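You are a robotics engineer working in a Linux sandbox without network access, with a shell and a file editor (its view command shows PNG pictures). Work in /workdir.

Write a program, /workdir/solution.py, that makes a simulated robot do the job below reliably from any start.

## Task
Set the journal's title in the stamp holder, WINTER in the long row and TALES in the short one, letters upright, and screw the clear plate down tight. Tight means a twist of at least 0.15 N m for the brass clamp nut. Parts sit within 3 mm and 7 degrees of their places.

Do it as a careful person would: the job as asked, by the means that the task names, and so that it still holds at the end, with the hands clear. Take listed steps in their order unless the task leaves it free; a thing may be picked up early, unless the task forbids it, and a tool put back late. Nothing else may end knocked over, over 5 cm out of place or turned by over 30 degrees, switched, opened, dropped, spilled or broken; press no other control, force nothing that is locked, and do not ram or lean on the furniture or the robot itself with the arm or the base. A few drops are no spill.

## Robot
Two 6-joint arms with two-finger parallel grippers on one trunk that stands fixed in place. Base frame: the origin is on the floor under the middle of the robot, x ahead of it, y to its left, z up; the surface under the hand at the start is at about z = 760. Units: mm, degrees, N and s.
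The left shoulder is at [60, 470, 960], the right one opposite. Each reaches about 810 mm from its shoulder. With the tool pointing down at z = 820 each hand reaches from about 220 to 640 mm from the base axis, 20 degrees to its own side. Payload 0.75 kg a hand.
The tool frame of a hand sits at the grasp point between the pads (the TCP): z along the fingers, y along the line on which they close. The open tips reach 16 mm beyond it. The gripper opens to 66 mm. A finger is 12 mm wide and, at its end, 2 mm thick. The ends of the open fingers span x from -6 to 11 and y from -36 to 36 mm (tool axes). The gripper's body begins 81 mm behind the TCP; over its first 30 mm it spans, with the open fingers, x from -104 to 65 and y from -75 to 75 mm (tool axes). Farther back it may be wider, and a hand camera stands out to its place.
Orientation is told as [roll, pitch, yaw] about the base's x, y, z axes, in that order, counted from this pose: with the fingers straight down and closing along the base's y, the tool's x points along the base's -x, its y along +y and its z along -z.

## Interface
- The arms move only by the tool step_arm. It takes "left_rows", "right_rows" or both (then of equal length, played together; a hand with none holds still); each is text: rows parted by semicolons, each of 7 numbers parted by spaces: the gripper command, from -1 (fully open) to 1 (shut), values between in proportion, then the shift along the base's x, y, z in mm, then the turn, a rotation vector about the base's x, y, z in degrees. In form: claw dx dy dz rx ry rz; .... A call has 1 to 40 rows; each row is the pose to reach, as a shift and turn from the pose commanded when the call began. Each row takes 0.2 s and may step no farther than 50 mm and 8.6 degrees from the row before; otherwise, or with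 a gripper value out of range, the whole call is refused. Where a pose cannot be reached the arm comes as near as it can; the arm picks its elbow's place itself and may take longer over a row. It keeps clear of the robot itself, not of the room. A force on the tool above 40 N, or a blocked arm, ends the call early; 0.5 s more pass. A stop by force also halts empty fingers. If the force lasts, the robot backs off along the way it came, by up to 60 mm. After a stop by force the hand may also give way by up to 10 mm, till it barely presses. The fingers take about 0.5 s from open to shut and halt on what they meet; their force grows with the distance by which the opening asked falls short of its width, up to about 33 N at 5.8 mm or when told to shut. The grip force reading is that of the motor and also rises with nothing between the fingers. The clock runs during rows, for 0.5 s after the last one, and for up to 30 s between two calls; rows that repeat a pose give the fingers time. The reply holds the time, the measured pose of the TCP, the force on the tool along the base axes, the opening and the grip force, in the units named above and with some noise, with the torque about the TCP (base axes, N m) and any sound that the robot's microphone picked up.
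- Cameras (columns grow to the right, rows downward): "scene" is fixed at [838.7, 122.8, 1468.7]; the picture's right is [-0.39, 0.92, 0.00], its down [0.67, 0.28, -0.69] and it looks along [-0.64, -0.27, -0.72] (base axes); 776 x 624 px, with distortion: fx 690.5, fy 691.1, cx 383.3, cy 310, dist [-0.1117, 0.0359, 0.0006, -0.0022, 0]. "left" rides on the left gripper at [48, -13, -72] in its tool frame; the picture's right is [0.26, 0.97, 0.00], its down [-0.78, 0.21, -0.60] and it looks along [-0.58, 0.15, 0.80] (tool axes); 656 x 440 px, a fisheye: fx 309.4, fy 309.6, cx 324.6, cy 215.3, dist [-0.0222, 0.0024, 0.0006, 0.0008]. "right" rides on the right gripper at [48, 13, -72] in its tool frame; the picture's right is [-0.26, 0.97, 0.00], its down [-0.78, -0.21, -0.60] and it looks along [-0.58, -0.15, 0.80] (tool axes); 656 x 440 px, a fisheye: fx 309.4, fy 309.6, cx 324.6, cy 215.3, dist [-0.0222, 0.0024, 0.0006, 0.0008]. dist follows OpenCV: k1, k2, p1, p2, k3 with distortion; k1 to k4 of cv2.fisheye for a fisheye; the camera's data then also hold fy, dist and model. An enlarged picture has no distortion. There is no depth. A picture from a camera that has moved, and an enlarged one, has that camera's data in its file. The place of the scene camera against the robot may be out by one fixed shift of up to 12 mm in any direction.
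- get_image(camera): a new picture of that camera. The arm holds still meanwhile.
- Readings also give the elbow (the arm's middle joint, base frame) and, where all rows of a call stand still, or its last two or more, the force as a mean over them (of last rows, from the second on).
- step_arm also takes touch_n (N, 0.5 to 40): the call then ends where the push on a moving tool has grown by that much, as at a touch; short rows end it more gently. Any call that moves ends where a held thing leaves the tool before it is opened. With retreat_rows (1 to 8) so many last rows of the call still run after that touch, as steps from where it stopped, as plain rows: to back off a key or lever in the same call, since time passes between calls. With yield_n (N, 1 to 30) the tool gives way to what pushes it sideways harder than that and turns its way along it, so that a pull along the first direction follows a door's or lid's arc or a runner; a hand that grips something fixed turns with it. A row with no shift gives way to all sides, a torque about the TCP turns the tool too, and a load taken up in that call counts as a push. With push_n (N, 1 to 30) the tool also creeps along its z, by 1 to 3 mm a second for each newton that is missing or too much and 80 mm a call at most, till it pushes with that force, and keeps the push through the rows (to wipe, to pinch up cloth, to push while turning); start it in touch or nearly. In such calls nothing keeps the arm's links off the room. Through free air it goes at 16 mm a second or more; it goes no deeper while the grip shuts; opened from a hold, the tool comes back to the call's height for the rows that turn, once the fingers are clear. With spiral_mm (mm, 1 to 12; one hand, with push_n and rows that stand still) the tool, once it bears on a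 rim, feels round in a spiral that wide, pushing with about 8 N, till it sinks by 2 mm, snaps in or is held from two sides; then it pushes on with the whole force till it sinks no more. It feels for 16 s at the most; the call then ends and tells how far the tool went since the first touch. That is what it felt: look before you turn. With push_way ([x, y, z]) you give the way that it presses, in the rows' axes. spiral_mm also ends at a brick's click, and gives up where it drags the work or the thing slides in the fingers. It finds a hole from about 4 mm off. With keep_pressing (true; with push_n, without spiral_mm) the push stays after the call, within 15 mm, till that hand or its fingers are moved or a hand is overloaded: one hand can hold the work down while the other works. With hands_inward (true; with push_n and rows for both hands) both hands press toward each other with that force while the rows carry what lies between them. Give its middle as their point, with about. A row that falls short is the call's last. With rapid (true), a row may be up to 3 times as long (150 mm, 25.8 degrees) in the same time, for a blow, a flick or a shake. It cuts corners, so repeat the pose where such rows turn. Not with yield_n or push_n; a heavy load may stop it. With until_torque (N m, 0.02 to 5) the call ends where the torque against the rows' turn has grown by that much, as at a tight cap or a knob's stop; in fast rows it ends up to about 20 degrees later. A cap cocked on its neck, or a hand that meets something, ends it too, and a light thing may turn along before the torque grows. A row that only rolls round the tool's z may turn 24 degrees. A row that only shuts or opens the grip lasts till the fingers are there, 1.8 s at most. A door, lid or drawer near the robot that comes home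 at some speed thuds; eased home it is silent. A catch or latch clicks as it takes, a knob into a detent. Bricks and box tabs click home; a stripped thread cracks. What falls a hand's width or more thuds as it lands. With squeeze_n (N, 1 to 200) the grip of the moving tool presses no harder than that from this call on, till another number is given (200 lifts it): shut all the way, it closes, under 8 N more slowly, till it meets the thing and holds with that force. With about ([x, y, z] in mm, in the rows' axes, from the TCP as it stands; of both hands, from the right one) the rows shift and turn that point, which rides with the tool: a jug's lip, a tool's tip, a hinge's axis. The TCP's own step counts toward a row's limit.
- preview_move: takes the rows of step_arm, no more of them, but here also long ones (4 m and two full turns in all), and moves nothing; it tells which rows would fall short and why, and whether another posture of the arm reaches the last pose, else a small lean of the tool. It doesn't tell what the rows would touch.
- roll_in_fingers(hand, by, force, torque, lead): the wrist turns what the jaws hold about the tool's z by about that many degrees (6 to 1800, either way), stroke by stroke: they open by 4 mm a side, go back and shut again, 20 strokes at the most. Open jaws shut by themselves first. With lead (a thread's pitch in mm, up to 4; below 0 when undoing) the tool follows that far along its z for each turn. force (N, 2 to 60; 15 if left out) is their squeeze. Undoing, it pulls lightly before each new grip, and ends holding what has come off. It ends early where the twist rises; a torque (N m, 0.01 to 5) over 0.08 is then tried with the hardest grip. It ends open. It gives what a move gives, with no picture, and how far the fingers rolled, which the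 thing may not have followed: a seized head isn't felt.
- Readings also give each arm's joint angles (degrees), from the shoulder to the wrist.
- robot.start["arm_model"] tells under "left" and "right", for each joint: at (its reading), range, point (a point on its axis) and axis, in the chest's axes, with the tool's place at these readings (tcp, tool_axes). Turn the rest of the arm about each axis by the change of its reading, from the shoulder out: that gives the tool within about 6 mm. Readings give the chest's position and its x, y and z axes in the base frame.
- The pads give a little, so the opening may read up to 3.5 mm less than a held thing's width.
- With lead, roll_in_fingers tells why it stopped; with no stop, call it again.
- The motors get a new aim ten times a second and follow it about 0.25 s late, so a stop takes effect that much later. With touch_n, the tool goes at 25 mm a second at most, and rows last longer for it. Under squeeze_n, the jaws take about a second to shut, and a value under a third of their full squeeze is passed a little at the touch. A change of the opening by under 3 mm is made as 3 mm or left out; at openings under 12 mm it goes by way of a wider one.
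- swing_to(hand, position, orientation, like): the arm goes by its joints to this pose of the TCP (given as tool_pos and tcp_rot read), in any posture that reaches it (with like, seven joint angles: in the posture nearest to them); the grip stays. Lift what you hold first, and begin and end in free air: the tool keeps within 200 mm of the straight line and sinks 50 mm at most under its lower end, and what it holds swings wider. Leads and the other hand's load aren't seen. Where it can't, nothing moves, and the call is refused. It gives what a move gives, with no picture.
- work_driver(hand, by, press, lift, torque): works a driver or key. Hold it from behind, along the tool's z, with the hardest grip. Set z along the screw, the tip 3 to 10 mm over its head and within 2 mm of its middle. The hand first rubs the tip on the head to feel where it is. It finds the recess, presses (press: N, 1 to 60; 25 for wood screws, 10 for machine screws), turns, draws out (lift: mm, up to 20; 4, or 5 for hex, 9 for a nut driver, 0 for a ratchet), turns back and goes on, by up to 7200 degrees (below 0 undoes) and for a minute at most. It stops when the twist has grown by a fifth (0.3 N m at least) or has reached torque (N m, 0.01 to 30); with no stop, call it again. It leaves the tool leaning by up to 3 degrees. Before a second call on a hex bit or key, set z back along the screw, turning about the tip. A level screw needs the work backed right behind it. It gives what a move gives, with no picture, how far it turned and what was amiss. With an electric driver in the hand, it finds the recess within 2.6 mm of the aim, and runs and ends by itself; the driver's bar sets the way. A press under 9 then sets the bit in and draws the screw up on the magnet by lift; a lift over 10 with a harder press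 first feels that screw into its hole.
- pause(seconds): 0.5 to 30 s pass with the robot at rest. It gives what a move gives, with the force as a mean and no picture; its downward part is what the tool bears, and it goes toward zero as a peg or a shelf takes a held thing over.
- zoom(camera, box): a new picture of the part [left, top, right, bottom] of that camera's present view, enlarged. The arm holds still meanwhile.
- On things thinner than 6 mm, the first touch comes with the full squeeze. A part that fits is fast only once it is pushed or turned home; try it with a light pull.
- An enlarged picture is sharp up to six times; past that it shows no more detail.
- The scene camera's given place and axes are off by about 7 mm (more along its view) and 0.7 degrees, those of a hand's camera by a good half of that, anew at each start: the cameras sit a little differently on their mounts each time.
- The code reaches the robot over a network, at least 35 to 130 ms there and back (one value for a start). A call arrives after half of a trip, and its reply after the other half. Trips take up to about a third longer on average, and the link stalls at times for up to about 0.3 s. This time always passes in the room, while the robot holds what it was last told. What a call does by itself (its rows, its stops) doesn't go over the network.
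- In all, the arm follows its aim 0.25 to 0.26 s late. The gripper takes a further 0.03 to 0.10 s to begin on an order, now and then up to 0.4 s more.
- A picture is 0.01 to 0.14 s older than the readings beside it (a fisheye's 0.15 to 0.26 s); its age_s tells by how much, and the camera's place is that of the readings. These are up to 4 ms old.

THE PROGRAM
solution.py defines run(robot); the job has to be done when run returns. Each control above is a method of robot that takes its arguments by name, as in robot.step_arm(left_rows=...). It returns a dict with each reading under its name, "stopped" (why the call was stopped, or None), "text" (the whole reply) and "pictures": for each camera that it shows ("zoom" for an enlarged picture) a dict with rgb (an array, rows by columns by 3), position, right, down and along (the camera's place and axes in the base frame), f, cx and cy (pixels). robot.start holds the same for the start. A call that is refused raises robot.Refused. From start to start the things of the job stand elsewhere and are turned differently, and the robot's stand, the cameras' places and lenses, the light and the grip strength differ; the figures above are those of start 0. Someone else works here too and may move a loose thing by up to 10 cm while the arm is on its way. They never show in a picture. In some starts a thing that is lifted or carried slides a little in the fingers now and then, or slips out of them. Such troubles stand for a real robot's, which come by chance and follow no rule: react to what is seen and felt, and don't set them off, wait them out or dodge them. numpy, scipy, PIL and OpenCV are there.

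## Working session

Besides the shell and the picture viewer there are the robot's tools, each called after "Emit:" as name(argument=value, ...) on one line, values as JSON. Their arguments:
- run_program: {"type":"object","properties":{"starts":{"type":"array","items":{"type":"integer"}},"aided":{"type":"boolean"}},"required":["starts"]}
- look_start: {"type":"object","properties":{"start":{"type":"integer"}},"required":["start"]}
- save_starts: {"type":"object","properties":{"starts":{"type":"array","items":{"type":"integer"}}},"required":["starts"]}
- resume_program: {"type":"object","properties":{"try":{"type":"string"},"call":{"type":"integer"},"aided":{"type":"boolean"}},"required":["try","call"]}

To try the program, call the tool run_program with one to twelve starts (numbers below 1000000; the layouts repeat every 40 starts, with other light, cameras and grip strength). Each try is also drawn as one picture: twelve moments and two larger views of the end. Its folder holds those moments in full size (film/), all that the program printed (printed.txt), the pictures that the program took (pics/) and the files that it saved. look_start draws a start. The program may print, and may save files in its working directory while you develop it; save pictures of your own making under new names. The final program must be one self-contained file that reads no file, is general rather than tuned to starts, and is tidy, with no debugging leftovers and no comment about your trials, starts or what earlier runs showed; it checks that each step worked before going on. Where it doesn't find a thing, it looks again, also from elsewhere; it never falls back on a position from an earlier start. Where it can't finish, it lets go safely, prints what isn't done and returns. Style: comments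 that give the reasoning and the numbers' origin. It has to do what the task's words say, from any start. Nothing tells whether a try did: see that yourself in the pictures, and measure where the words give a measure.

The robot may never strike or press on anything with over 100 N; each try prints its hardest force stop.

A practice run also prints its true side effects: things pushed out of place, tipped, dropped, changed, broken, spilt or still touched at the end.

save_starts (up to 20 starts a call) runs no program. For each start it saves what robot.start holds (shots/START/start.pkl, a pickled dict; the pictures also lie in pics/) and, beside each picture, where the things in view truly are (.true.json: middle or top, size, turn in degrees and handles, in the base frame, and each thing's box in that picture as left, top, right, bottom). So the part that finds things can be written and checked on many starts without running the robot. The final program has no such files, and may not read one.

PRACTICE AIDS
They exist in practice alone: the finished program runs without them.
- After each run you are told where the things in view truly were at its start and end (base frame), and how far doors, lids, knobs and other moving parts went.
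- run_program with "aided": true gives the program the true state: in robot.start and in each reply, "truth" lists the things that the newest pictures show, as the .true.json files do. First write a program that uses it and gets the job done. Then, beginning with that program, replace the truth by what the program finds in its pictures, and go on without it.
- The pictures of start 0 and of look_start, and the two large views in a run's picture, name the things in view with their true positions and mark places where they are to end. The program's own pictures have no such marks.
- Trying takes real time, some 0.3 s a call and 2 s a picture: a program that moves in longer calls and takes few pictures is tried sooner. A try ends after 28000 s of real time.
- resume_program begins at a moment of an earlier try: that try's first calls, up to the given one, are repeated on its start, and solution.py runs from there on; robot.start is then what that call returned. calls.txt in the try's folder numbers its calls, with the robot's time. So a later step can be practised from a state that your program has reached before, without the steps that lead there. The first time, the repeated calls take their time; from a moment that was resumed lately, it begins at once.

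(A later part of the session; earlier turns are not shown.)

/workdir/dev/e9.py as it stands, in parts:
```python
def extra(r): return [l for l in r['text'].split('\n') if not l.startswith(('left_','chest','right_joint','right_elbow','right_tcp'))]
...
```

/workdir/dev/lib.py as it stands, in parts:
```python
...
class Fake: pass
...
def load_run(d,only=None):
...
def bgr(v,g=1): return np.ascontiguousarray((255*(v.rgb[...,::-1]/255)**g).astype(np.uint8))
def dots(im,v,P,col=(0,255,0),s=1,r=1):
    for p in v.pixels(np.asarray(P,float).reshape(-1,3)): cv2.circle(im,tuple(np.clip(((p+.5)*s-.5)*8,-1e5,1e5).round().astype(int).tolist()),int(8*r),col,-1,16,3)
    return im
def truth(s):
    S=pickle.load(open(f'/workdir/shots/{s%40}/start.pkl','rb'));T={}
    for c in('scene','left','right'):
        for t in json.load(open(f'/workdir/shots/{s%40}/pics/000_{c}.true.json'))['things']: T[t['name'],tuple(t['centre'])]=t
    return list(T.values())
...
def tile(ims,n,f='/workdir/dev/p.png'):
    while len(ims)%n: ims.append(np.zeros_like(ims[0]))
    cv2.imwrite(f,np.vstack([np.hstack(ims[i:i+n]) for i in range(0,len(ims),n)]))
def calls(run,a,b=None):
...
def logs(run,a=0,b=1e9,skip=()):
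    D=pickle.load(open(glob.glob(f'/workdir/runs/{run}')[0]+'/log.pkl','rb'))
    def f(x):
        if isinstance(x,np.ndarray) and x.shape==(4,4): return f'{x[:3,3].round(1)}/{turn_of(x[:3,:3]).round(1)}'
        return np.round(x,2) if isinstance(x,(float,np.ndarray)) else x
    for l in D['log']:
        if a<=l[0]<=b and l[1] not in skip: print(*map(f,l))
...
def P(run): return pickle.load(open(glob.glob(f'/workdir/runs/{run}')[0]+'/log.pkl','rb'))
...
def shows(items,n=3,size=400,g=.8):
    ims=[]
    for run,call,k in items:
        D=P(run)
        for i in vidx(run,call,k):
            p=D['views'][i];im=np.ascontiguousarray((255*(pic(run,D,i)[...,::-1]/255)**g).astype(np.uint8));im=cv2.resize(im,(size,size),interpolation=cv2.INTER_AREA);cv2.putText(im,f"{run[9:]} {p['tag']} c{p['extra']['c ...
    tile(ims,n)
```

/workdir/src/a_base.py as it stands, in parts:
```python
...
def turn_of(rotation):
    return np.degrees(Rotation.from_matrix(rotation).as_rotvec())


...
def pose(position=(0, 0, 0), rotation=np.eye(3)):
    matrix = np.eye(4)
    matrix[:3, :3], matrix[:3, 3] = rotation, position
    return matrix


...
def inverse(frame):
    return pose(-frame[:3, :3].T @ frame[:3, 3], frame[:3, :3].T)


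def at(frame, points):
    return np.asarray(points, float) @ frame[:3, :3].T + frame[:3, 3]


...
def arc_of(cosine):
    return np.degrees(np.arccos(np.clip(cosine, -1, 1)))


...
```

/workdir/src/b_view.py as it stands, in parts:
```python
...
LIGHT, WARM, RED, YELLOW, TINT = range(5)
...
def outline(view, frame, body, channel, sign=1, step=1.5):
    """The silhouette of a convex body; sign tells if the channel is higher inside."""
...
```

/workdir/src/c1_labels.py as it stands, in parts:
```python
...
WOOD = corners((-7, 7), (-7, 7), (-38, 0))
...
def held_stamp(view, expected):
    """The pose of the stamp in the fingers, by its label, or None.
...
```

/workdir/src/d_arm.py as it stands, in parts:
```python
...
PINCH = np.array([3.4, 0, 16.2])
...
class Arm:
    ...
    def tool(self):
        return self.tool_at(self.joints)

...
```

```bash
cd /workdir; sed -n 290,560p src/f_job.py; cat dev/h.py dev/full.py dev/lib.py
```

```text
                arm.settle(raised(goal, RAILS - FLOOR + 6), foot)
                left = arm.lower(goal)
                # The rubber foot is narrower than the wood, which may catch on the rim.
                for radius in (1.5, 2.2, 3):
                    if 4 < left < RAILS - FLOOR - 2.5:
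                        arm.stir(radius)
                        left = arm.lower(goal)
                        NOTE("stir", radius, left)
                if left < 6:
                    return self.holder @ place
            arm.glide((raised(arm.aim, 20), 4))
        raise Trouble("a stamp does not go into its pocket")

    def set_letters(self):
        for _ in range(60):
            step = self.next_move()
            if step is None:
                self.find_holder(self.holder)
                step = self.next_move()
            if step is None:
                return
            stamp, (_, arm, grasp, goal) = step
            self.move_stamp(stamp, arm, grasp, goal)
        raise Trouble("the stamps do not stay where they are put")

    # ------------------------------------------------------------ the plate

    def plate_near(self, views, near, slack):
        frame, share, count = fit(views, near, plate_edges, slack, (6, 3, 1.5, 0.7))
        NOTE("plate", share, count, inverse(near) @ frame)
        if share < 0.55 or count < 40:
            raise Trouble("the clear plate is not where it should be")
        return frame

    def look_at_ends(self, frame, headings):
        return [view for x in (-60, 60) for heading in headings
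                for view in self.look_at(self.right, at(frame, (x, 0, 0)), 150, heading)]

    def lay_plate(self):
        arm, level = self.right, (4, 4, 4, 0.1, 0.1, 3)
        arm.opening = WIDE_OPEN
        if self.plate is None:
            raise Trouble("the clear plate was not found")
        self.plate = self.plate_near(self.look_at_ends(self.plate, (-90, 90)), self.plate, level)
        place, obstacles = pose((0, 0, PLATE_HIGH)), self.obstacles(self.plate)
        # The tips pass under the plate if it lies on its ribs; on the table they stop there.
        choice = cheapest((effort(arm, grasp, raised(plate, 6), obstacles)
                           + effort(arm, grasp, self.holder @ place, Obstacles([])), grasp, plate)
                          for grasp in PLATE_GRASPS for plate in (self.plate, self.plate @ flat(0, 0, 0, 180)))
        if choice is None:
            raise Trouble("the clear plate is out of reach")
        _, grasp, plate = choice
        arm.opening = grasp.opening
        arm.travel(raised(plate @ grasp.tool, 45))
        self.plate_near([arm.look(BEHIND)], plate, level)
        held = self.take(arm, plate, grasp, PLATE_DEPTH, [plate])
        for _ in range(3):
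            arm.travel(raised(self.holder @ place @ inverse(held), 40))
            # Between the pads it can only slide along, and swing about their line. Against
            # a glaring table it is not to be seen, and touch has to tell if it has done so.
            view = arm.look(BEHIND)
            with contextlib.suppress(Trouble):
                held = inverse(view.tool) @ self.plate_near([view], view.tool @ held, (8, 1, 2, 1, 5, 1))
            self.follow_holder([arm.look(WIDE)])
            goal = self.holder @ place @ inverse(held)
            # The studs stand 11.5 mm over the plate's place, and its holes leave 2 mm round them.
            arm.settle(raised(goal, 25), held[:3, 3], 0.7, 0.3)
            left = arm.lower(goal)
            for radius in (2, 3):
                if left > 3:
                    arm.stir(radius)
                    left = arm.lower(goal)
            NOTE("plate left", left)
            if left < 3:
                break
            arm.glide((raised(arm.aim, 20), 4))
        else:
            raise Trouble("the clear plate does not go over the studs")
        self.let_go(arm, WIDE_OPEN)
        laid = self.plate_near(self.look_at_ends(self.holder @ place, [0]), self.holder @ place, (3, 3, 3, 2, 2, 2))
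        if length(at(inverse(self.holder @ place) @ laid, PLATE) - PLATE).max() > 5:
            raise Trouble("the clear plate does not lie flat on the stamps")
        self.covered = True

    # ------------------------------------------------------------ the nuts

    def nut_near(self, view, near, within=6):
        """The nut that a view shows near a pose; it is given the same turn."""
        view = view.unmasked()
        fits = [fit([view], guess, nut_edges, (6, 6, 8, 0.1, 0.1, 0.1), (4, 2, 1, 0.6))
                for guess in [near] + [frame for _, frame, _ in nuts_in(view)]]
        for frame, share, _ in sorted(fits, key=lambda result: -result[1]):
            if share > 0.55 and length(frame[:3, 3] - near[:3, 3]) < within:
                NOTE("nut", share, frame[:3, 3] - near[:3, 3])
                return pose(frame[:3, 3], near[:3, :3])
        raise Trouble("a nut is not where it should be")

    def over_stud(self, x):
        """The place of a nut that is down on its stud, turned so that the hand's camera sees the title."""
        places = [self.holder @ flat(x, 0, NUT_HIGH, 90 - 90 * np.sign(x) + yaw) for yaw in (0, 30, -30, 60, -60)]
        place = next((place for place in places if self.right.reaches(place @ NUT_GRASP.tool)), None)
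        if place is None:
            raise Trouble("a stud is out of reach")
        return place

    def fit_nut(self, x):
        """Puts a loose nut on the stud at x."""
        arm = self.use(self.right)
        choice = cheapest((effort(arm, NUT_GRASP, turned, self.obstacles(nut)) + 0.01 * abs(yaw), nut, turned)
                          for nut in self.nuts for yaw in range(-180, 180, 30) for turned in [flat(*nut[:3, 3], yaw)])
        if choice is None:
            raise Trouble("no nut was found, or could be reached")
        _, nut, turned = choice
        arm.opening = 50
        arm.travel(raised(turned @ NUT_GRASP.tool, 36))
        turned = self.nut_near(arm.look(CLOSE), turned, 15)
        held = self.take(arm, turned, NUT_GRASP, NUT_DEPTH, [turned])
        self.nuts = [other for other in self.nuts if other is not nut]
        for _ in range(3):
            # A little inward of the stud more of the title is in view.
            inward = pose(-0.4 * x * self.holder[:3, 0])
            arm.travel(raised(inward @ self.over_stud(x) @ inverse(held), 45))
            view = arm.look(WIDE)
            held = inverse(view.tool) @ self.nut_near(view, view.tool @ held, 10)
            self.follow_holder([view], [at(view.tool @ held, NUT)])
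            goal = self.over_stud(x) @ inverse(held)
            arm.travel(raised(goal, 45))
            arm.settle(raised(goal, 20), held[:3, 3], 0.7)
            # The nut comes to rest on the thread 6.3 mm over its place, on the stud's tip at 11.5.
            left = arm.lower(raised(goal, 2), 3) + 2
            if left > 9:
                arm.stir(2)
                left = arm.lower(raised(goal, 2), 3) + 2
            NOTE("nut left", left)
            if 4 < left < 9:
                self.nutted.append(x)
                self.let_go(arm, NUT_GRASP.opening + 8)
                return
            arm.glide((raised(arm.aim, 20), 4))
        raise Trouble("a nut does not go onto its stud")

    def centre_on(self, nut, x):
        """Winds the hand back for a stroke and centres it on the nut at stud x; returns the nut's pose."""
        arm = self.right
        arm.grip(NUT_GRASP.opening + 12)
        arm.twist(-STROKE / 2, 20)
        nut = self.nut_near(arm.look(CLOSE), flat(*nut[:3, 3], yaw_of(arm.aim) + 180))
        # Each stroke drags this end of the holder by a millimetre, round a point near the other.
        dx, dy, _ = (nut[:3, 3] - at(self.holder, (-0.65 * x, 0, 0))) * np.sign(x)
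        self.holder = flat(*nut[:2, 3], self.holder[2, 3], angle_of(dy, dx)) @ pose((-x, 0, 0))
        goal = nut @ NUT_GRASP.tool
        arm.renew_command()
        arm.settle(goal, PINCH, 0.8, 5)
        return nut

    def stroke(self, angle, gap):
        """Turns the nut on by up to that angle; returns the angle at which it was tight, or None."""
        arm = self.right
        self.shut(arm, NUT_GRASP)
        if gap > 5.5:
            # A light push, so that the thread takes.
            arm.glide((raised(arm.aim, -2), 4))
        turned, step, twists = 0, 4, [0] * 7
        while turned < angle:
            step = min(step, angle - turned)
            arm.roll(step)
            turned, reading = turned + step, arm.reply["right_torque"][2]
            twists.append(reading - np.median(self.idle_twists))
            # Single readings scatter by 0.04 N m, so the fewer there are, the more they must show.
            if any(np.mean(twists[-count:]) > TIGHT + more for count, more in ((1, 0.1), (3, 0), (8, -0.03))):
                NOTE("tight", turned, gap, np.array(twists[-6:]), np.median(self.idle_twists))
                arm.twist(arm.joints[5], 8)
                return turned
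            if gap > 3:
                self.idle_twists.append(reading)
            # On the plate the twist grows by 0.004 N m a degree; a nut that is tight
            # already would roll out of the fingers within 25 degrees.
            step = 105 if gap > 3 else np.clip(100 * (TIGHT + 0.06 - twists[-1]), 3, min(2 * step + 2, 25))
        return None

    def screw(self, x, spare=None):
        """Screws the nut at x down tight, or till a spare gap is left; returns how far it turned."""
        arm, total = self.use(self.right), 0
        arm.opening = 50
        arm.travel(raised(self.over_stud(x) @ NUT_GRASP.tool, 40))
        nut = self.nut_near(arm.look(CLOSE), raised(self.over_stud(x), 3), 8)
        arm.grip(NUT_GRASP.opening)
        self.reach_down(arm, nut @ NUT_GRASP.tool, NUT_DEPTH)
        for _ in range(14):
            nut = self.centre_on(nut, x)
            gap = nut[2, 3] - self.holder[2, 3] - NUT_HIGH
            NOTE("gap", gap)
            if spare is not None and gap < spare + 0.25:
                break
            angle = STROKE if spare is None else min(STROKE, 360 * (gap - spare) / LEAD)
            tight_at = self.stroke(angle, gap)
            total += tight_at or angle
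            if tight_at and gap - LEAD * tight_at / 360 > 3:
                raise Trouble("a nut is stiff before it is down on the plate")
            if tight_at:
                break
            nut = raised(nut, -LEAD * angle / 360)
        else:
            raise Trouble("a nut does not get tight")
        self.let_go(arm, NUT_GRASP.opening + 8)
        return total

    def clamp(self):
        """The studs stand beyond the stamps, so one nut alone would tip the plate: both
        go on first, and then they are tightened by turns till one no longer gives."""
        first, second = STUD_X, -STUD_X
        for x in (first, second):
            if x not in self.nutted:
                self.fit_nut(x)
            if second not in self.nutted:
                self.screw(x, spare=1.0)
        self.screw(second)
        for x in (first, second, first):
            if self.screw(x) < 25:
                break

    # ------------------------------------------------------------ the whole

    def withdraw(self):
        """Puts down what is in the hand, and takes the hand up out of the way."""
        arm = self.working
        if self.load is not None and arm.width > 8:
            grasp, rests = self.load
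            goal = min(rests, key=lambda rest: effort(arm, grasp, rest, self.obstacles())) @ grasp.tool
            arm.travel(raised(goal, 30))
            arm.lower(raised(goal, -10), 3)
        self.let_go(arm, min(arm.width + 9, WIDE_OPEN))
        arm.travel(overhead(arm.aim))

    def attempt(self):
        """Takes stock and does what is left to do."""
        self.survey()
        if not self.covered:
            self.draw_holder()
            self.set_letters()
            # Again, in case a stamp stood in its way.
            self.draw_holder()
            self.lay_plate()
        self.clamp()

    def left_to_do(self):
        if self.covered:
            return "screwing the plate down"
        return "setting the title, and screwing the plate down"


def run(robot):
    job, done = Job(robot), False
    steps = [job.start] + [job.attempt] * 10
    for step in steps:
        try:
            step()
            done = step == job.attempt
        except (Trouble, robot.Refused) as trouble:
            print(f"Trouble: {trouble}.")
            NOTE("trouble", str(trouble))
            with contextlib.suppress(Trouble, robot.Refused):
                job.withdraw()
        if done:
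            break
    with contextlib.suppress(Trouble, robot.Refused):
        job.working.park()
    print("The title is set and clamped." if done else f"Not done: {job.left_to_do()}.")
import pickle,traceback,time,sys
np.set_printoptions(precision=2,suppress=True,linewidth=200)
D=dict(views=[],log=[],calls=[]);TAG=['']
def _who():
    f=sys._getframe(2);o=[]
    while f and len(o)<6:
        if f.f_code.co_filename==_who.__code__.co_filename and f.f_code.co_name not in('g','look','<listcomp>','<genexpr>','send','run','look_at'): o.append(f.f_code.co_name)
        f=f.f_back
    return o
class Proxy:
    def __init__(s,r,n=0): s.r=r;s.start=r.start;s.Refused=r.Refused;s.n=n
    def __getattr__(s,k):
        f=getattr(s.r,k)
        def g(**a):
            r=f(**a);s.n+=1
            if k=='zoom': s.pic=r['pictures']['zoom']
            D['calls'].append((s.n,k,{x:y for x,y in r.items() if x not in('pictures','text','truth')},r['text'] if k not in('step_arm','zoom','pause') or r.get('stopped') or len(r)>20 else '',r.get('truth') if k=='zoom' else None,_who(),{a_.side:a_.aim for a_ in ARMS},{a_.side:(a_.trim.copy(),a_.command) for a_ in ARMS}));return r
        return g
ARMS=[]
_look=Arm.look
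def look(a,box=WIDE):
    v=_look(a,box);w=_who();D['views'].append(dict(f=v.f,cx=v.centre[0],cy=v.centre[1],side=a.side,joints=v.joints,width=v.width,tag=w[0] if w else '',extra=dict(call=a.robot.n,who=w)));return v
Arm.look=look
def log(*a): D['log'].append((ARMS[0].robot.n if ARMS else 0,)+a)
NOTE=log
def save(arms):
    import resource;D['rss']=resource.getrusage(0).ru_maxrss/1e3;D['cpu']=time.process_time()
    D['cal']={a.side:(a.errors,a.mount) for a in arms};D['cast']={a.side:a.cast for a in arms};pickle.dump(D,open('log.pkl','wb'))
def _state(o): return {k:v for k,v in vars(o).items() if k not in('robot','arms','left','right','working','stamps','load')}
def snap(job,name):
    D.setdefault('snaps',{})[name]=copy.deepcopy(dict(n=job.left.robot.n,job=_state(job),arms=[_state(a) for a in job.arms],working=job.working and job.working.side,stamps=[vars(s) for s in job.stamps]))
def begin(robot,resume=None):
    """resume=(run folder, snap name)"""
    if resume:
        E=pickle.load(open(f'/workdir/runs/{resume[0]}/log.pkl','rb'));S=E['snaps'][resume[1]];D['start']=E['start']
        p=Proxy(robot,S['n']);p.start=E['start'];job=Job(p);vars(job).update(S['job'])
        for a,s in zip(job.arms,S['arms']): vars(a).update(s);a.read(robot.start);a.cast=np.r_[a.cast[:4],4*a.cast[2]]
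        job.working={'left':job.left,'right':job.right,None:None}[S['working']];job.stamps=[]
        for s in S['stamps']: job.stamps.append(Stamp(None,None));vars(job.stamps[-1]).update(s)
    else:
        D['start']={k:v for k,v in robot.start.items() if k!='pictures'};job=Job(Proxy(robot))
    ARMS[:]=job.arms;return job
_ms=Job.move_stamp
def move_stamp(job,stamp,arm,grasp,goal):
    snap(job,job.left.robot.n);log('move',stamp.letter,arm.side,stamp.frame,grasp.tool,goal);_ms(job,stamp,arm,grasp,goal);log('moved',stamp.letter,stamp.frame,goal)
Job.move_stamp=move_stamp
def _snapped(name):
    f=getattr(Job,name)
    def g(job,*a,**k):
        snap(job,job.left.robot.n);log('begin',name,*a,job.left.reply['time'],job.right.reply['time']);return f(job,*a,**k)
    setattr(Job,name,g)
for _n in('draw_holder','survey','lay_plate','fit_nut','screw','withdraw'): _snapped(_n)
_run,_Job=run,Job
def run(robot):
    global Job
    job=begin(robot);Job=lambda r:job
    try: _run(robot)
    except Exception: print(traceback.format_exc()[-700:])
    finally: save(job.arms)
import glob,pickle,json,sys,time
for _f in sorted(glob.glob('/workdir/src/*.py')): exec(compile(open(_f).read(),_f,'exec'))
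sys.path.insert(0,'/workdir/dev');from mont import mont
np.set_printoptions(precision=2,suppress=True,linewidth=200)
class Fake: pass
import os
def pic(d,D,i):
    p=D['views'][i]
    if 'png' in p: return cv2.imdecode(p['png'],1)
    F=sorted(glob.glob(f'/workdir/runs/{d}/pics/*zoom.png'),key=lambda f:int(os.path.basename(f).split('_')[0]))[-len(D['views']):]
    return cv2.imread(F[i])[...,::-1].copy()
NOTE=lambda *a:None
def load_run(d,only=None):
    D=pickle.load(open(glob.glob(f'/workdir/runs/{d}')[0]+'/log.pkl','rb'));r=Fake();r.start=D['start'];A={s:Arm(r,s) for s in('left','right')};V=[]
    for s in A:
        if np.ndim(D['cal'][s][0])==2: A[s].errors,A[s].mount=D['cal'][s]
    for i,p in enumerate(D['views']):
        if only and not only(i,p): continue
        if 'rgb' not in p: p=dict(p,rgb=pic(d,D,i))
        a=A[p['side']];a.joints,a.width=p['joints'],p['width'];v=View(p,a);v.rgb=p['rgb'];v.tag=p['tag'];v.extra=p.get('extra');v.index=i;V.append(v)
    for s in A:
        if 'cast' in D and len(D['cast'][s])>=4: A[s].cast=np.r_[D['cast'][s][:4],4*D['cast'][s][2]]
        elif V: A[s].cast=table_colour([v for v in V if v.arm is A[s]] or V)
    return D,A,V
def bgr(v,g=1): return np.ascontiguousarray((255*(v.rgb[...,::-1]/255)**g).astype(np.uint8))
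def dots(im,v,P,col=(0,255,0),s=1,r=1):
    for p in v.pixels(np.asarray(P,float).reshape(-1,3)): cv2.circle(im,tuple(np.clip(((p+.5)*s-.5)*8,-1e5,1e5).round().astype(int).tolist()),int(8*r),col,-1,16,3)
    return im
def truth(s):
    S=pickle.load(open(f'/workdir/shots/{s%40}/start.pkl','rb'));T={}
    for c in('scene','left','right'):
        for t in json.load(open(f'/workdir/shots/{s%40}/pics/000_{c}.true.json'))['things']: T[t['name'],tuple(t['centre'])]=t
    return list(T.values())
def align(s,V):
    """rigid map from true base frame to the calibrated one, from labels"""
    tr=[t for t in truth(s) if t['name'].startswith('letter') and t['name'].endswith('stamp') and not t['tilt']];P=[];Q=[]
    for v in V:
        for k,T,sc in standing_stamps(v):
            c=min(tr,key=lambda t:length(t['centre'][:2]-T[:2,3]));p=np.add(c['centre'],(0,0,21))
            if length(p[:2]-T[:2,3])<16 and c['name'][7].upper()==k: P.append(p);Q.append(v.on_level(v.pixels(T[None,:3,3]),p[2])[0])
    x=least_squares(lambda x:(at(flat(x[0],x[1],0,x[2]),P)-Q).ravel(),np.zeros(3),loss='soft_l1').x;return flat(x[0],x[1],0,x[2])
HOLD=lambda s:flat({20:490,22:490,38:490,28:540}.get(s%40,440),min([-240,-190,-140,-90],key=lambda y:abs(y-235-[t for t in truth(s) if 'plate' in t['name']][0]['centre'][1])),760,-90)
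def show(run,idx,n=3,size=400,g=.8):
    D=pickle.load(open(f'/workdir/runs/{run}/log.pkl','rb'));ims=[]
    for i in idx:
        p=D['views'][i];im=np.ascontiguousarray((255*(pic(run,D,i)[...,::-1]/255)**g).astype(np.uint8));im=cv2.resize(im,(size,size),interpolation=cv2.INTER_AREA);cv2.putText(im,f"{i%len(D['views'])} {p['tag']} c{p['extra']['call']}",(4,14),0,.45,(0,255,255),1);ims.append(im)
    tile(ims,n)
def tile(ims,n,f='/workdir/dev/p.png'):
    while len(ims)%n: ims.append(np.zeros_like(ims[0]))
    cv2.imwrite(f,np.vstack([np.hstack(ims[i:i+n]) for i in range(0,len(ims),n)]))
def calls(run,a,b=None):
    D,A,_=load_run(run,lambda i,p:False);C=[c for c in D['calls'] if a<=c[0]<=(b or 1e9)] if a>0 else D['calls'][a:];last={}
    for n,k,r,t,_,w,aim,*_ in C:
        o=[]
        for s in A:
            if s+'_tool_pos' not in r: continue
            A[s].read(r);T=A[s].tool
            if aim[s] is not None and (s not in last or length(last[s]-T[:3,3])>.15 or k=='zoom' and s==last.get('s')): o.append(f"{s[0]} {T[:3,3].round(1)} d{(T[:3,3]-aim[s][:3,3]).round(1)} rot{length(turn_of(T[:3,:3].T@aim[s][:3,:3])):.1f} w{A[s].width} F{r[s+'_ft_force']}");last['s']=s
            last[s]=T[:3,3]
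        if k!='pause': print(n,k[:4],r.get('time',''),'/'.join(w[:3]),*o,r.get('stopped') or '')
def jl(run,a,b,side='right'):
    D,A,_=load_run(run,lambda i,p:False);A=A[side];pq=pc=None
    for n,k,r,t,_,w,aim,cm in D['calls']:
        if a<=n<=b and k=='step_arm':
            A.read(r);q=A.joints;c=cm[side][1];tg=A.joints_for(aim[side])+cm[side][0]
            if pq is not None: print(n,w[1][:6],'dtg',(tg-pq[1])[[0,1,2,4]],'dq',(q-pq[0])[[0,1,2,4]],'q-tg',(q-tg)[[0,1,2,4]],'dz %.1f'%(A.tool[2,3]-aim[side][2,3]),r[side+'_ft_force'])
            else: print('q',q,'lever z',A.levers(q,(0,0,0))[:,2],'droop',q-A.command_for(q,0),'fric',A.command_for(q,1)-A.command_for(q,0))
            pq=q,tg
def logs(run,a=0,b=1e9,skip=()):
    D=pickle.load(open(glob.glob(f'/workdir/runs/{run}')[0]+'/log.pkl','rb'))
    def f(x):
        if isinstance(x,np.ndarray) and x.shape==(4,4): return f'{x[:3,3].round(1)}/{turn_of(x[:3,:3]).round(1)}'
        return np.round(x,2) if isinstance(x,(float,np.ndarray)) else x
    for l in D['log']:
        if a<=l[0]<=b and l[1] not in skip: print(*map(f,l))
def tw(run,a,b):
    D,A,_=load_run(run,lambda i,p:False);A=A['right']
    for n,k,r,t,_,w,aim,cm in D['calls']:
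        if a<=n<=b and k in('step_arm','swing_to'):
            A.read(r);print(n,'/'.join(w[:2])[:16],'q6 %.1f c6 %.1f'%(A.joints[5],cm['right'][1][5]),A.tool[:3,3].round(1),'d',(A.tool[:3,3]-aim['right'][:3,3]).round(1),'w',A.width,'g',r['right_finger_force'],'Tz',r['right_torque'][2],r['right_ft_force'],(r.get('stopped') or '')[:30])
def P(run): return pickle.load(open(glob.glob(f'/workdir/runs/{run}')[0]+'/log.pkl','rb'))
def troubles(run):
    D=P(run);print(run,'rss %.0f cpu %.0f'%(D.get('rss',0),D.get('cpu',0)),*[f'[{l[0]}] {l[2][:45]}' for l in D['log'] if l[1]=='trouble'][:int(sys.argv[1]) if len(sys.argv)>1 else 3],sep=' | ')
def vidx(run,call,n=1):
    D=P(run);k=max(i for i,p in enumerate(D['views']) if p['extra']['call']<=call);return list(range(k-n+1,k+1))
def shows(items,n=3,size=400,g=.8):
    ims=[]
    for run,call,k in items:
        D=P(run)
        for i in vidx(run,call,k):
            p=D['views'][i];im=np.ascontiguousarray((255*(pic(run,D,i)[...,::-1]/255)**g).astype(np.uint8));im=cv2.resize(im,(size,size),interpolation=cv2.INTER_AREA);cv2.putText(im,f"{run[9:]} {p['tag']} c{p['extra']['call']}",(4,14),0,.45,(0,0,255),1);ims.append(im)
    tile(ims,n)
```

```bash
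cd /workdir/dev; cat ed.py build.py names.py; ls ../runs | tail -14; cat > t_a.py <<'E'
from lib import *
for s in (50,61,62,64,68,73,83):
    D=P(f'026_start{s}');print(s,[(l[0],l[2][:40]) for l in D['log'] if l[1]=='trouble'])
E
python3 t_a.py
```

```text
import os
os.chdir('/workdir')
def sub(f,a,b):
    f=[x for x in __import__('glob').glob(f'src/{f}*.py')][0] if '/' not in f else f
    s=open(f).read();assert s.count(a)==1,(f,a,s.count(a));open(f,'w').write(s.replace(a,b))
def between(f,a,b,new):
    """replace from a up to (not including) b; b=None: to the end"""
    f=[x for x in __import__('glob').glob(f'src/{f}*.py')][0] if '/' not in f else f
    s=open(f).read();assert s.count(a)==1,(f,a,s.count(a));i=s.index(a);j=len(s) if b is None else s.index(b,i+1);open(f,'w').write(s[:i]+new+s[j:])
import sys,re
out=[]
for f in sys.argv[1:]:
    out.append(re.sub(r'^from (vis|lab|kin0|geo|see|arm|parts|job) import \*\n','',open(f).read(),flags=re.M))
open('/workdir/solution.py','w').write('\n'.join(out))
import ast,builtins,sys,symtable
src=open(sys.argv[1] if len(sys.argv)>1 else '/workdir/solution.py').read();top=symtable.symtable(src,'s','exec');G={s.get_name() for s in top.get_symbols() if s.is_assigned() or s.is_imported() or s.is_namespace()};used=set()
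def walk(t):
    for s in t.get_symbols():
        if s.is_referenced() and (t is top or s.is_global()):
            used.add(s.get_name())
            if s.get_name() not in G and not hasattr(builtins,s.get_name()): print('undefined',t.get_name(),s.get_name())
    for c in t.get_children(): walk(c)
walk(top);print('unused',G-used)
T=ast.parse(src);attrs={n.attr for n in ast.walk(T) if isinstance(n,ast.Attribute)}
print('unused methods',[f.name for c in T.body if isinstance(c,ast.ClassDef) for f in c.body if isinstance(f,ast.FunctionDef) and f.name not in attrs and not f.name.startswith('__')])
023_start4
024_start4
025_start33
025_start40
025_start43
025_start5
025_start7
026_start50
026_start61
026_start62
026_start64
026_start68
026_start73
026_start83
50 [(191, 'the fingers met something on their way d'), (741, 'a stamp (lying) is not where it should b'), (869, 'the right arm did not get there: right h'), (1006, 'a stamp (lying) is not where it should b'), (1133, 'the right arm did not get there: right h'), (1272, 'a stamp (lying) is not where it should b'), (1399, 'the right arm did not get there: right h'), (2005, 'the right arm did not get there: stopped')]
61 [(723, 'the clear plate does not go over the stu')]
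62 [(299, "the stamp's label is not to be seen in t"), (738, 'a nut is not where it should be'), (818, 'no nut was found, or could be reached'), (897, 'no nut was found, or could be reached'), (980, 'no nut was found, or could be reached'), (1063, 'no nut was found, or could be reached'), (1147, 'no nut was found, or could be reached'), (1226, 'no nut was found, or could be reached'), (1307, 'no nut was found, or could be reached'), (1387, 'no nut was found, or could be reached')]
64 [(690, 'a nut is not where it should be'), (887, 'no nut was found, or could be reached'), (1019, 'no nut was found, or could be reached'), (1114, 'no nut was found, or could be reached'), (1214, 'no nut was found, or could be reached'), (1316, 'no nut was found, or could be reached'), (1419, 'no nut was found, or could be reached'), (1516, 'no nut was found, or could be reached'), (1617, 'no nut was found, or could be reached'), (1713, 'no nut was found, or could be reached')]
68 [(342, "the stamp's label is not to be seen in t"), (1065, 'the clear plate is not where it should b'), (1156, 'the clear plate was not found'), (1252, 'the clear plate was not found'), (1346, 'the clear plate was not found'), (1442, 'the clear plate was not found'), (1533, 'the clear plate was not found'), (1641, 'the clear plate is not where it should b'), (1732, 'the clear plate was not found'), (1828, 'the clear plate was not found')]
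73 []
83 [(628, 'the right arm did not get there: stopped'), (765, 'the clear plate does not lie flat on the'), (855, 'the clear plate was not found'), (944, 'the clear plate was not found'), (1036, 'the clear plate was not found'), (1129, 'the clear plate was not found'), (1221, 'the clear plate was not found'), (1310, 'the clear plate was not found'), (1400, 'the clear plate was not found'), (1489, 'the clear plate was not found')]
```

```bash
cd /workdir/dev; cat > t_a.py <<'E'
from lib import *
logs('026_start50',0,1500,skip=('holder','held','moved','title','stir'))
print([ (t['name'],t['centre'],t['tilt'],t.get('turn')) for t in truth(50) if 'stamp' in t['name'] and t['tilt']])
E
python3 t_a.py | cut -c1-220
```

```text
4 begin survey 4.2 7.7
83 begin draw_holder 90.8 210.7
83 move W right [312.7  20.  808. ]/[ -0.   -0.  -90.9] [3.4 0.  3.2]/[  0. 180.   0.] [ 458.1 -100.2  810. ]/[ -0.   -0.  -90.6]
117 move T right [313.2  54.1 808. ]/[ -0.   -0.  -91.1] [7.5 0.  1.8]/[  -0. -165.   -0.] [ 457.7 -151.3  810. ]/[ -0.   -0.  -90.5]
151 move L right [360.5 120.8 808. ]/[ -0.  -0. -91.] [11.   0.  -0.7]/[  -0. -150.   -0.] [ 421.7 -143.   810. ]/[ -0.   -0.  -90.7]
181 move S right [314.1 122.2 808. ]/[ -0.  -0. -91.] [7.5 0.  1.8]/[  -0. -165.   -0.] [ 421.3 -177.6  810. ]/[ -0.   -0.  -90.6]
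191 trouble the fingers met something on their way down
191 begin withdraw 90.8 372.1
194 begin survey 90.8 378.2
271 begin draw_holder 447.2 562.2
271 move S right [313.2 122.7 808. ]/[ -0.   -0.  -91.6] [7.5 0.  1.8]/[  -0. -165.   -0.] [ 421.3 -176.8  811. ]/[ -0.   -0.  -90.5]
305 move I left [358.9 155.3 808. ]/[ -0.   -0.  -91.3] [3.4 0.  3.2]/[  0. 180.   0.] [260.   0. 802.]/[0. 0. 0.]
333 move I right [260.3   0.7 803.6]/[ 0.   0.  -0.2] [-3.4  0.   3.2]/[180.  -0.   0.] [ 458.1 -117.8  811. ]/[ -0.   -0.  -90.8]
365 move N left [452.6 112.6 804.8]/[0.  0.  7.8] [3.4 0.  3.2]/[  0. 180.   0.] [260.   0. 802.]/[0. 0. 0.]
395 move N right [260.1  -0.2 803.6]/[ 0.   0.  -0.2] [3.4 0.  3.2]/[  0. 180.   0.] [ 457.5 -134.3  811. ]/[ -0.   -0.  -90.7]
427 move E left [496.   57.2 802.7]/[  0.    0.  -23.9] [-0.9  0.   3.5]/[  0. 165.   0.] [260.   0. 802.]/[  0.   0. 180.]
457 move E right [259.5  -1.7 802.8]/[  0.    0.  179.8] [3.4 0.  3.2]/[  0. 180.   0.] [ 457.6 -168.7  811. ]/[ -0.   -0.  -90.6]
494 move T left [483.4 158.1 801.8]/[  0.   0. -88.] [3.4 0.  3.2]/[  0. 180.   0.] [260.   0. 802.]/[0. 0. 0.]
521 move T right [260.4   0.9 803.4]/[ 0.   0.  -0.3] [3.4 0.  3.2]/[  0. 180.   0.] [ 422.6 -108.6  811. ]/[ -0.   -0.  -90.7]
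552 move A left [408.6 153.3 808. ]/[ -0.   -0.  -91.4] [3.4 0.  3.2]/[  0. 180.   0.] [260.   0. 802.]/[0. 0. 0.]
579 move A right [261.2   0.8 803.7]/[ 0.   0.  -0.2] [-3.4  0.   3.2]/[180.  -0.   0.] [ 421.8 -125.3  811. ]/[ -0.   -0.  -90.4]
610 move E left [407.8  84.1 808. ]/[ -0.   -0.  -91.2] [3.4 0.  3.2]/[  0. 180.   0.] [260.   0. 802.]/[0. 0. 0.]
640 move E right [259.8   0.7 803.5]/[0.  0.  0.2] [-3.4  0.   3.2]/[180.  -0.   0.] [ 421.1 -159.8  811. ]/[ -0.   -0.  -90.7]
671 move None left [476.   57.4 767. ]/[ 2.4 90.  -2.4] [-16.2   0.  -32.4]/[127.3  -0.  127.3] [308. -69. 767.]/[ 69.3  69.3 -69.3]
700 move None right [308. -69. 767.]/[ 69.3  69.3 -69.3] [-13.9   0.   -3.9]/[166.3  -0.   68.9] [308. -32. 802.]/[ 0.  0. 90.]
741 trouble a stamp (lying) is not where it should be
741 begin withdraw 1338.2 1414.2
744 begin survey 1338.2 1419.9
822 begin draw_holder 1480.6 1598.9
822 move None right [309.3 -13.8 767. ]/[-68.8  69.6  68.8] [-16.2   0.  -16.4]/[127.3  -0.  127.3] [319. -80. 767.]/[-127.3    0.   127.3]
848 move None right [319. -80. 767.]/[-127.3    0.   127.3] [-13.9   0.   -3.9]/[166.3  -0.   68.9] [356. -32. 802.]/[0. 0. 0.]
869 trouble the right arm did not get there: right hand out of reach, approached as far as the arm can
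869 begin withdraw 1480.6 1698.2
889 begin survey 1480.6 1731.8
965 begin draw_holder 1808.3 1909.1
965 move None right [279.3 -56.1 767. ]/[ 22.9  87.9 -22.9] [-13.9   0.   -3.9]/[166.3  -0.   68.9] [308. -32. 802.]/[ 0.  0. 90.]
1006 trouble a stamp (lying) is not where it should be
1006 begin withdraw 1808.3 1995.4
1009 begin survey 1808.3 2000.8
1089 begin draw_holder 2068.3 2197.5
1089 move None right [306.8 -18.7 767. ]/[-69.6  69.1  69.6] [-16.2   0.   -9.6]/[ 0. 90.  0.] [337.8 -58.5 767. ]/[ 110.4   29.6 -110.4]
1115 move None right [337.8 -58.5 767. ]/[ 110.4   29.6 -110.4] [-13.9   0.   -3.9]/[166.3  -0.   68.9] [356. -32. 802.]/[0. 0. 0.]
1133 trouble the right arm did not get there: right hand out of reach, approached as far as the arm can
1133 begin withdraw 2068.3 2306.4
1152 begin survey 2068.3 2338.4
1231 begin draw_holder 2412.5 2543.1
1231 move None right [278.7 -56.3 767. ]/[ 23.2  87.8 -23.2] [-13.9   0.   -3.9]/[166.3  -0.   68.9] [308. -32. 802.]/[ 0.  0. 90.]
1272 trouble a stamp (lying) is not where it should be
1272 begin withdraw 2412.5 2628.3
1275 begin survey 2412.5 2633.7
1355 begin draw_holder 2721.7 2829.3
1355 move None right [308.5 -14.4 767. ]/[-69.6  69.1  69.6] [-16.2   0.  -16.4]/[127.3  -0.  127.3] [319. -80. 767.]/[-127.3    0.   127.3]
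1382 move None right [319. -80. 767.]/[-127.3    0.   127.3] [-13.9   0.   -3.9]/[166.3  -0.   68.9] [356. -32. 802.]/[0. 0. 0.]
1399 trouble the right arm did not get there: right hand out of reach, approached as far as the arm can
1399 begin withdraw 2721.7 2927.3
1419 begin survey 2721.7 2960.4
1494 begin draw_holder 3030.7 3143.8
1494 move None right [278.8 -56.8 767. ]/[ 24.1  87.6 -24.1] [-13.9   0.   -3.9]/[166.3  -0.   68.9] [308. -32. 802.]/[ 0.  0. 90.]
[('letter r stamp', [453.0, 61.0, 767.0], 90, None)]
```

```bash
cd /workdir/dev; cat > t_a.py <<'E'
from lib import *
calls('026_start50',700,741)
shows([('026_start50',741,6)],3,420)
E
python3 t_a.py | cut -c1-200
```

```text
700 step 1331.3 glide/let_go/move_stamp l [307.6 -36.1 819.3] d[-0.4  0.5  0.7] rot0.3 w22.8 F[-3.7, 7.0, -1.5] r [ 300.2 -362.   960.3] d[ 0.2 -0.1  0.3] rot0.2 w22.8 F[0.1, 0.4, 0.1] 
701 step 1337.5 glide/travel/park l [299.6 364.  960.6] d[-0.4  2.1  0.6] rot0.2 w22.8 F[0.5, -0.8, -0.8] 
702 swin 1338.2 swing/renew_command/travel l [299.2 362.4 960.7] d[-0.8  0.5  0.7] rot0.3 w22.8 F[-3.0, 1.8, -1.6] 
703 step 1344.2 glide/travel/move_stamp l [299.5 362.3 960.9] d[-0.5  0.4  0.9] rot0.3 w22.8 F[-1.5, 1.0, 0.6] r [306.9 -65.5 846.1] d[-1.1 -0.4  0.2] rot0.2 w49.8 F[1.0, -0.5, -0.8] 
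704 step 1350.0 glide/travel/sight l [299.8 362.4 960.9] d[-0.2  0.5  0.9] rot0.3 w22.8 F[-2.2, 0.1, 0.3] r [303.4 -35.7 838.1] d[-0.8 -0.1  1.5] rot0.2 w49.8 F[-1.5, -1.3, -1.4] 
706 zoom  sight/move_stamp/move_stamp 
707 step 1357.0 glide/travel/move_stamp l [300.  362.3 960.8] d[0.  0.4 0.8] rot0.3 w22.8 F[-1.0, 0.1, -0.4] r [307.3 -65.  846.5] d[-0.7  0.1  0.6] rot0.3 w49.8 F[-2.2, -0.5, -0.7] 
708 step 1358.4 grip/grip_on/take r [309.2 -64.7 847. ] d[1.2 0.4 1.1] rot0.5 w22.8 F[4.2, 2.6, -1.3] 
709 step 1361.0 glide/settle/reach_down r [307.6 -65.  802.6] d[0.1 0.8 0.5] rot0.5 w22.8 F[0.1, 0.0, -0.2] 
710 step 1362.4 glide/lower/reach_down r [307.3 -66.1 796.6] d[-0.2 -0.3  0.5] rot0.4 w22.8 F[1.1, 1.0, -1.5] 
711 step 1363.8 glide/lower/reach_down r [307.1 -65.8 790.2] d[-0.4  0.   0.1] rot0.5 w22.8 F[1.1, -0.7, -0.5] 
712 step 1365.2 glide/lower/reach_down r [307.9 -65.5 786.1] d[0.4 0.2 2. ] rot0.3 w22.8 F[-1.8, -0.7, 0.5] 
713 step 1366.6 glide/lower/reach_down r [308.2 -65.  780.7] d[0.7 0.7 1.6] rot0.2 w22.8 F[2.2, 1.8, -2.5] 
714 step 1368.0 grip/shut/grip_on r [308.  -65.  780.7] d[0.5 0.7 1.6] rot0.2 w12.8 F[1.6, 0.9, 1.3] 
715 step 1370.2 glide/take/move_stamp r [307.6 -65.  800.9] d[ 0.1  0.8 -0.2] rot0.3 w12.8 F[2.9, 1.9, -2.4] 
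716 step 1378.9 glide/travel/set_down l [300.2 362.2 960.6] d[0.2 0.3 0.6] rot0.3 w22.8 F[-1.2, 0.9, -0.6] r [308.9 -46.6 886.6] d[ 0.9 -1.1 59.3] rot5.7 w12.8 F[-4.2, -5.0, 0.8] 
717 step 1381.0 glide/travel/set_down r [307.8 -46.4 828.3] d[-0.2 -0.9  0.9] rot0.1 w12.8 F[-0.7, -0.8, -0.3] 
718 swin 1381.8 swing/renew_command/travel r [308.2 -46.1 828.6] d[ 0.2 -0.6  1.3] rot0.1 w12.8 F[0.4, -0.3, -1.0] 
720 zoom  set_down/move_stamp/move_stamp 
721 step 1386.5 glide/set_down/move_stamp r [306.7 -47.2 817. ] d[-1.1 -0.9  0. ] rot0.2 w12.8 F[-1.7, -0.1, 0.0] 
722 step 1387.7 glide/lower/set_down r [306.1 -47.8 813. ] d[-1.8 -1.5 -1. ] rot0.5 w12.8 F[-2.2, -3.4, -1.6] 
723 step 1388.8 glide/lower/set_down r [307.4 -47.2 809.9] d[-0.4 -0.9 -1.1] rot0.1 w12.8 F[-1.0, -0.5, -1.3] 
724 step 1390.0 glide/lower/set_down r [307.3 -47.  807.6] d[-0.5 -0.7 -0.4] rot0.2 w12.8 F[-0.1, 1.0, -0.4] 
725 step 1391.2 glide/lower/set_down r [307.  -46.5 803.7] d[-0.8 -0.2 -1.3] rot0.2 w12.8 F[0.0, 0.9, -1.4] 
726 step 1392.4 glide/lower/set_down r [306.8 -47.4 801.5] d[-1.1 -1.1 -0.5] rot0.3 w12.8 F[-1.9, -2.5, 0.8] 
727 step 1393.6 glide/lower/set_down r [307.4 -47.1 800.7] d[-0.4 -0.8  1.7] rot0.2 w12.8 F[0.8, -0.9, 1.3] 
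728 step 1394.8 glide/lower/set_down r [308.  -45.5 800.5] d[0.2 0.8 4.5] rot0.4 w12.8 F[-2.6, -5.5, 3.9] 
729 step 1396.0 glide/lower/set_down r [308.4 -43.8 800.2] d[0.6 2.5 7.2] rot0.8 w12.8 F[0.0, 0.8, 4.4] 
730 step 1396.7 lower/set_down/move_stamp 
731 step 1398.5 grip/let_go/move_stamp r [309.  -43.7 800.3] d[1.1 2.6 0.6] rot0.8 w22.8 F[0.5, -1.1, -0.9] 
732 step 1401.1 glide/let_go/move_stamp r [307.7 -46.4 835.4] d[-0.1 -0.1 -0.3] rot0.2 w22.8 F[0.1, -0.7, -1.3] 
734 zoom  sight/move_stamp/move_stamp 
735 step 1404.9 glide/travel/sight r [311.3 -45.2 871.7] d[-0.5 -0.8  0.2] rot0.1 w22.8 F[-0.4, -0.4, -0.2] 
736 swin 1405.7 swing/renew_command/travel r [311.4 -45.1 871.8] d[-0.4 -0.7  0.3] rot0.1 w22.8 F[-0.2, -0.8, -0.2] 
738 zoom  sight/move_stamp/move_stamp 
739 step 1413.1 glide/travel/sight r [316.8 -23.4 871.9] d[-0.1 -0.8  0.3] rot0.2 w22.8 F[-1.3, -4.0, -1.4] 
741 zoom  sight/move_stamp/move_stamp 
```

View /workdir/dev/p.png

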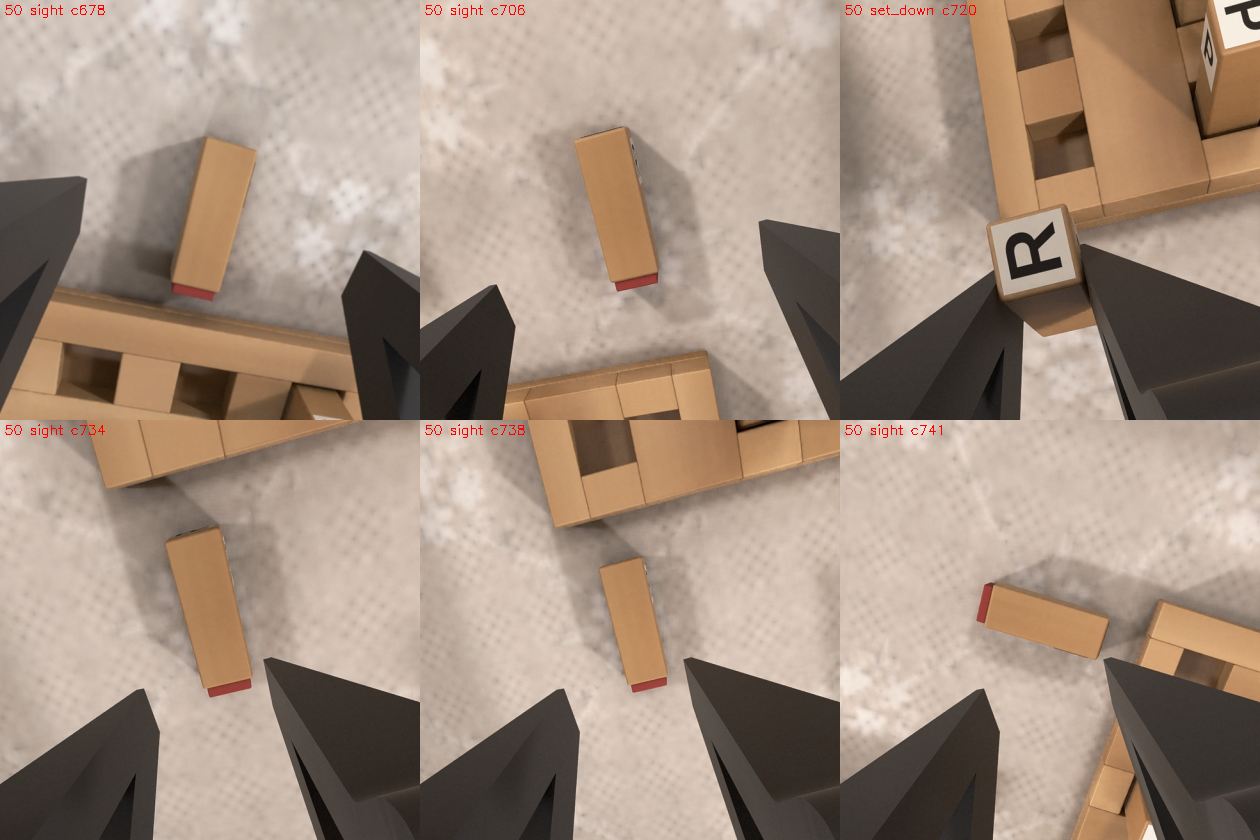

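```bash
cd /workdir/dev; cat > t_a.py <<'E'
from lib import *
ims=[]
for run in ('026_start50','025_start40','025_start43','025_start7','026_start62','026_start68'):
    D,A,V=load_run(run,lambda i,p:p['tag']=='set_down')
    for v in V:
        c=v.extra['call'];mv=[l for l in D['log'] if l[1]=='move' and l[0]<=c][-1]
        g=mv[5];lean=arc_of(-g[2,2])
        if lean<25: continue
        held=inverse(g);f=held_stamp(v,v.tool@held)
        if f is None: print(run,c,'lean',round(lean),None);f=v.tool@held
        else:
            d=inverse(pose(PINCH))@inverse(v.tool)@f@inverse(held)@pose(PINCH);print(run,c,'lean',round(lean),d[:3,3].round(1),turn_of(d[:3,:3]).round(1))
        im=bgr(v,.8);dots(im,v,at(f,outline(v,f,WOOD,WARM)[:,:3]),(0,255,0));dots(im,v,at(v.tool@held,outline(v,v.tool@held,WOOD,WARM)[:,:3]),(255,0,0));ims.append(cv2.resize(im[200:600,130:530],(320,320)))
tile(ims[:12],4)
E
python3 t_a.py | cut -c1-200
```

```text
026_start50 720 lean 45 [ 1.7  0.1 -1.1] [ 0.7  0.5 -0.7]
026_start50 867 lean 45 [-1.3  0.1 -1.3] [-0.1 -0.2 -0.2]
026_start50 984 lean 45 [ 5.5 -0.1  7.7] [ 0.2 34.8  0.3]
026_start50 1251 lean 45 [-0.2  0.1  0.4] [ 0.4  0.  -0.3]
026_start50 1513 lean 45 [-0.2  0.1 -1. ] [-0.3  0.2  0.2]
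025_start40 623 lean 45 [-0.8 -0.1 -1.8] [ 0.5  0.1 -0.3]
025_start43 449 lean 45 [-2.6  0.3 -0.4] [ 0.5 -0.6 -0.4]
025_start43 480 lean 30 [ 0.6  0.2 -1.1] [-0.1 -1.   0.4]
025_start43 545 lean 45 [-1.4 -0.   1.3] [ 0.1  1.8 -0.5]
025_start7 608 lean 45 [ 0.1 -0.  -0.5] [ 0.4  0.4 -0.6]
026_start62 299 lean 30 None
026_start62 621 lean 30 [ 0.4 -0.3  0.9] [ 0.2 -0.5 -0.9]
026_start68 342 lean 30 None
026_start68 490 lean 30 [-0.2  0.4  1.1] [-0.1 -0.7  0.7]
```

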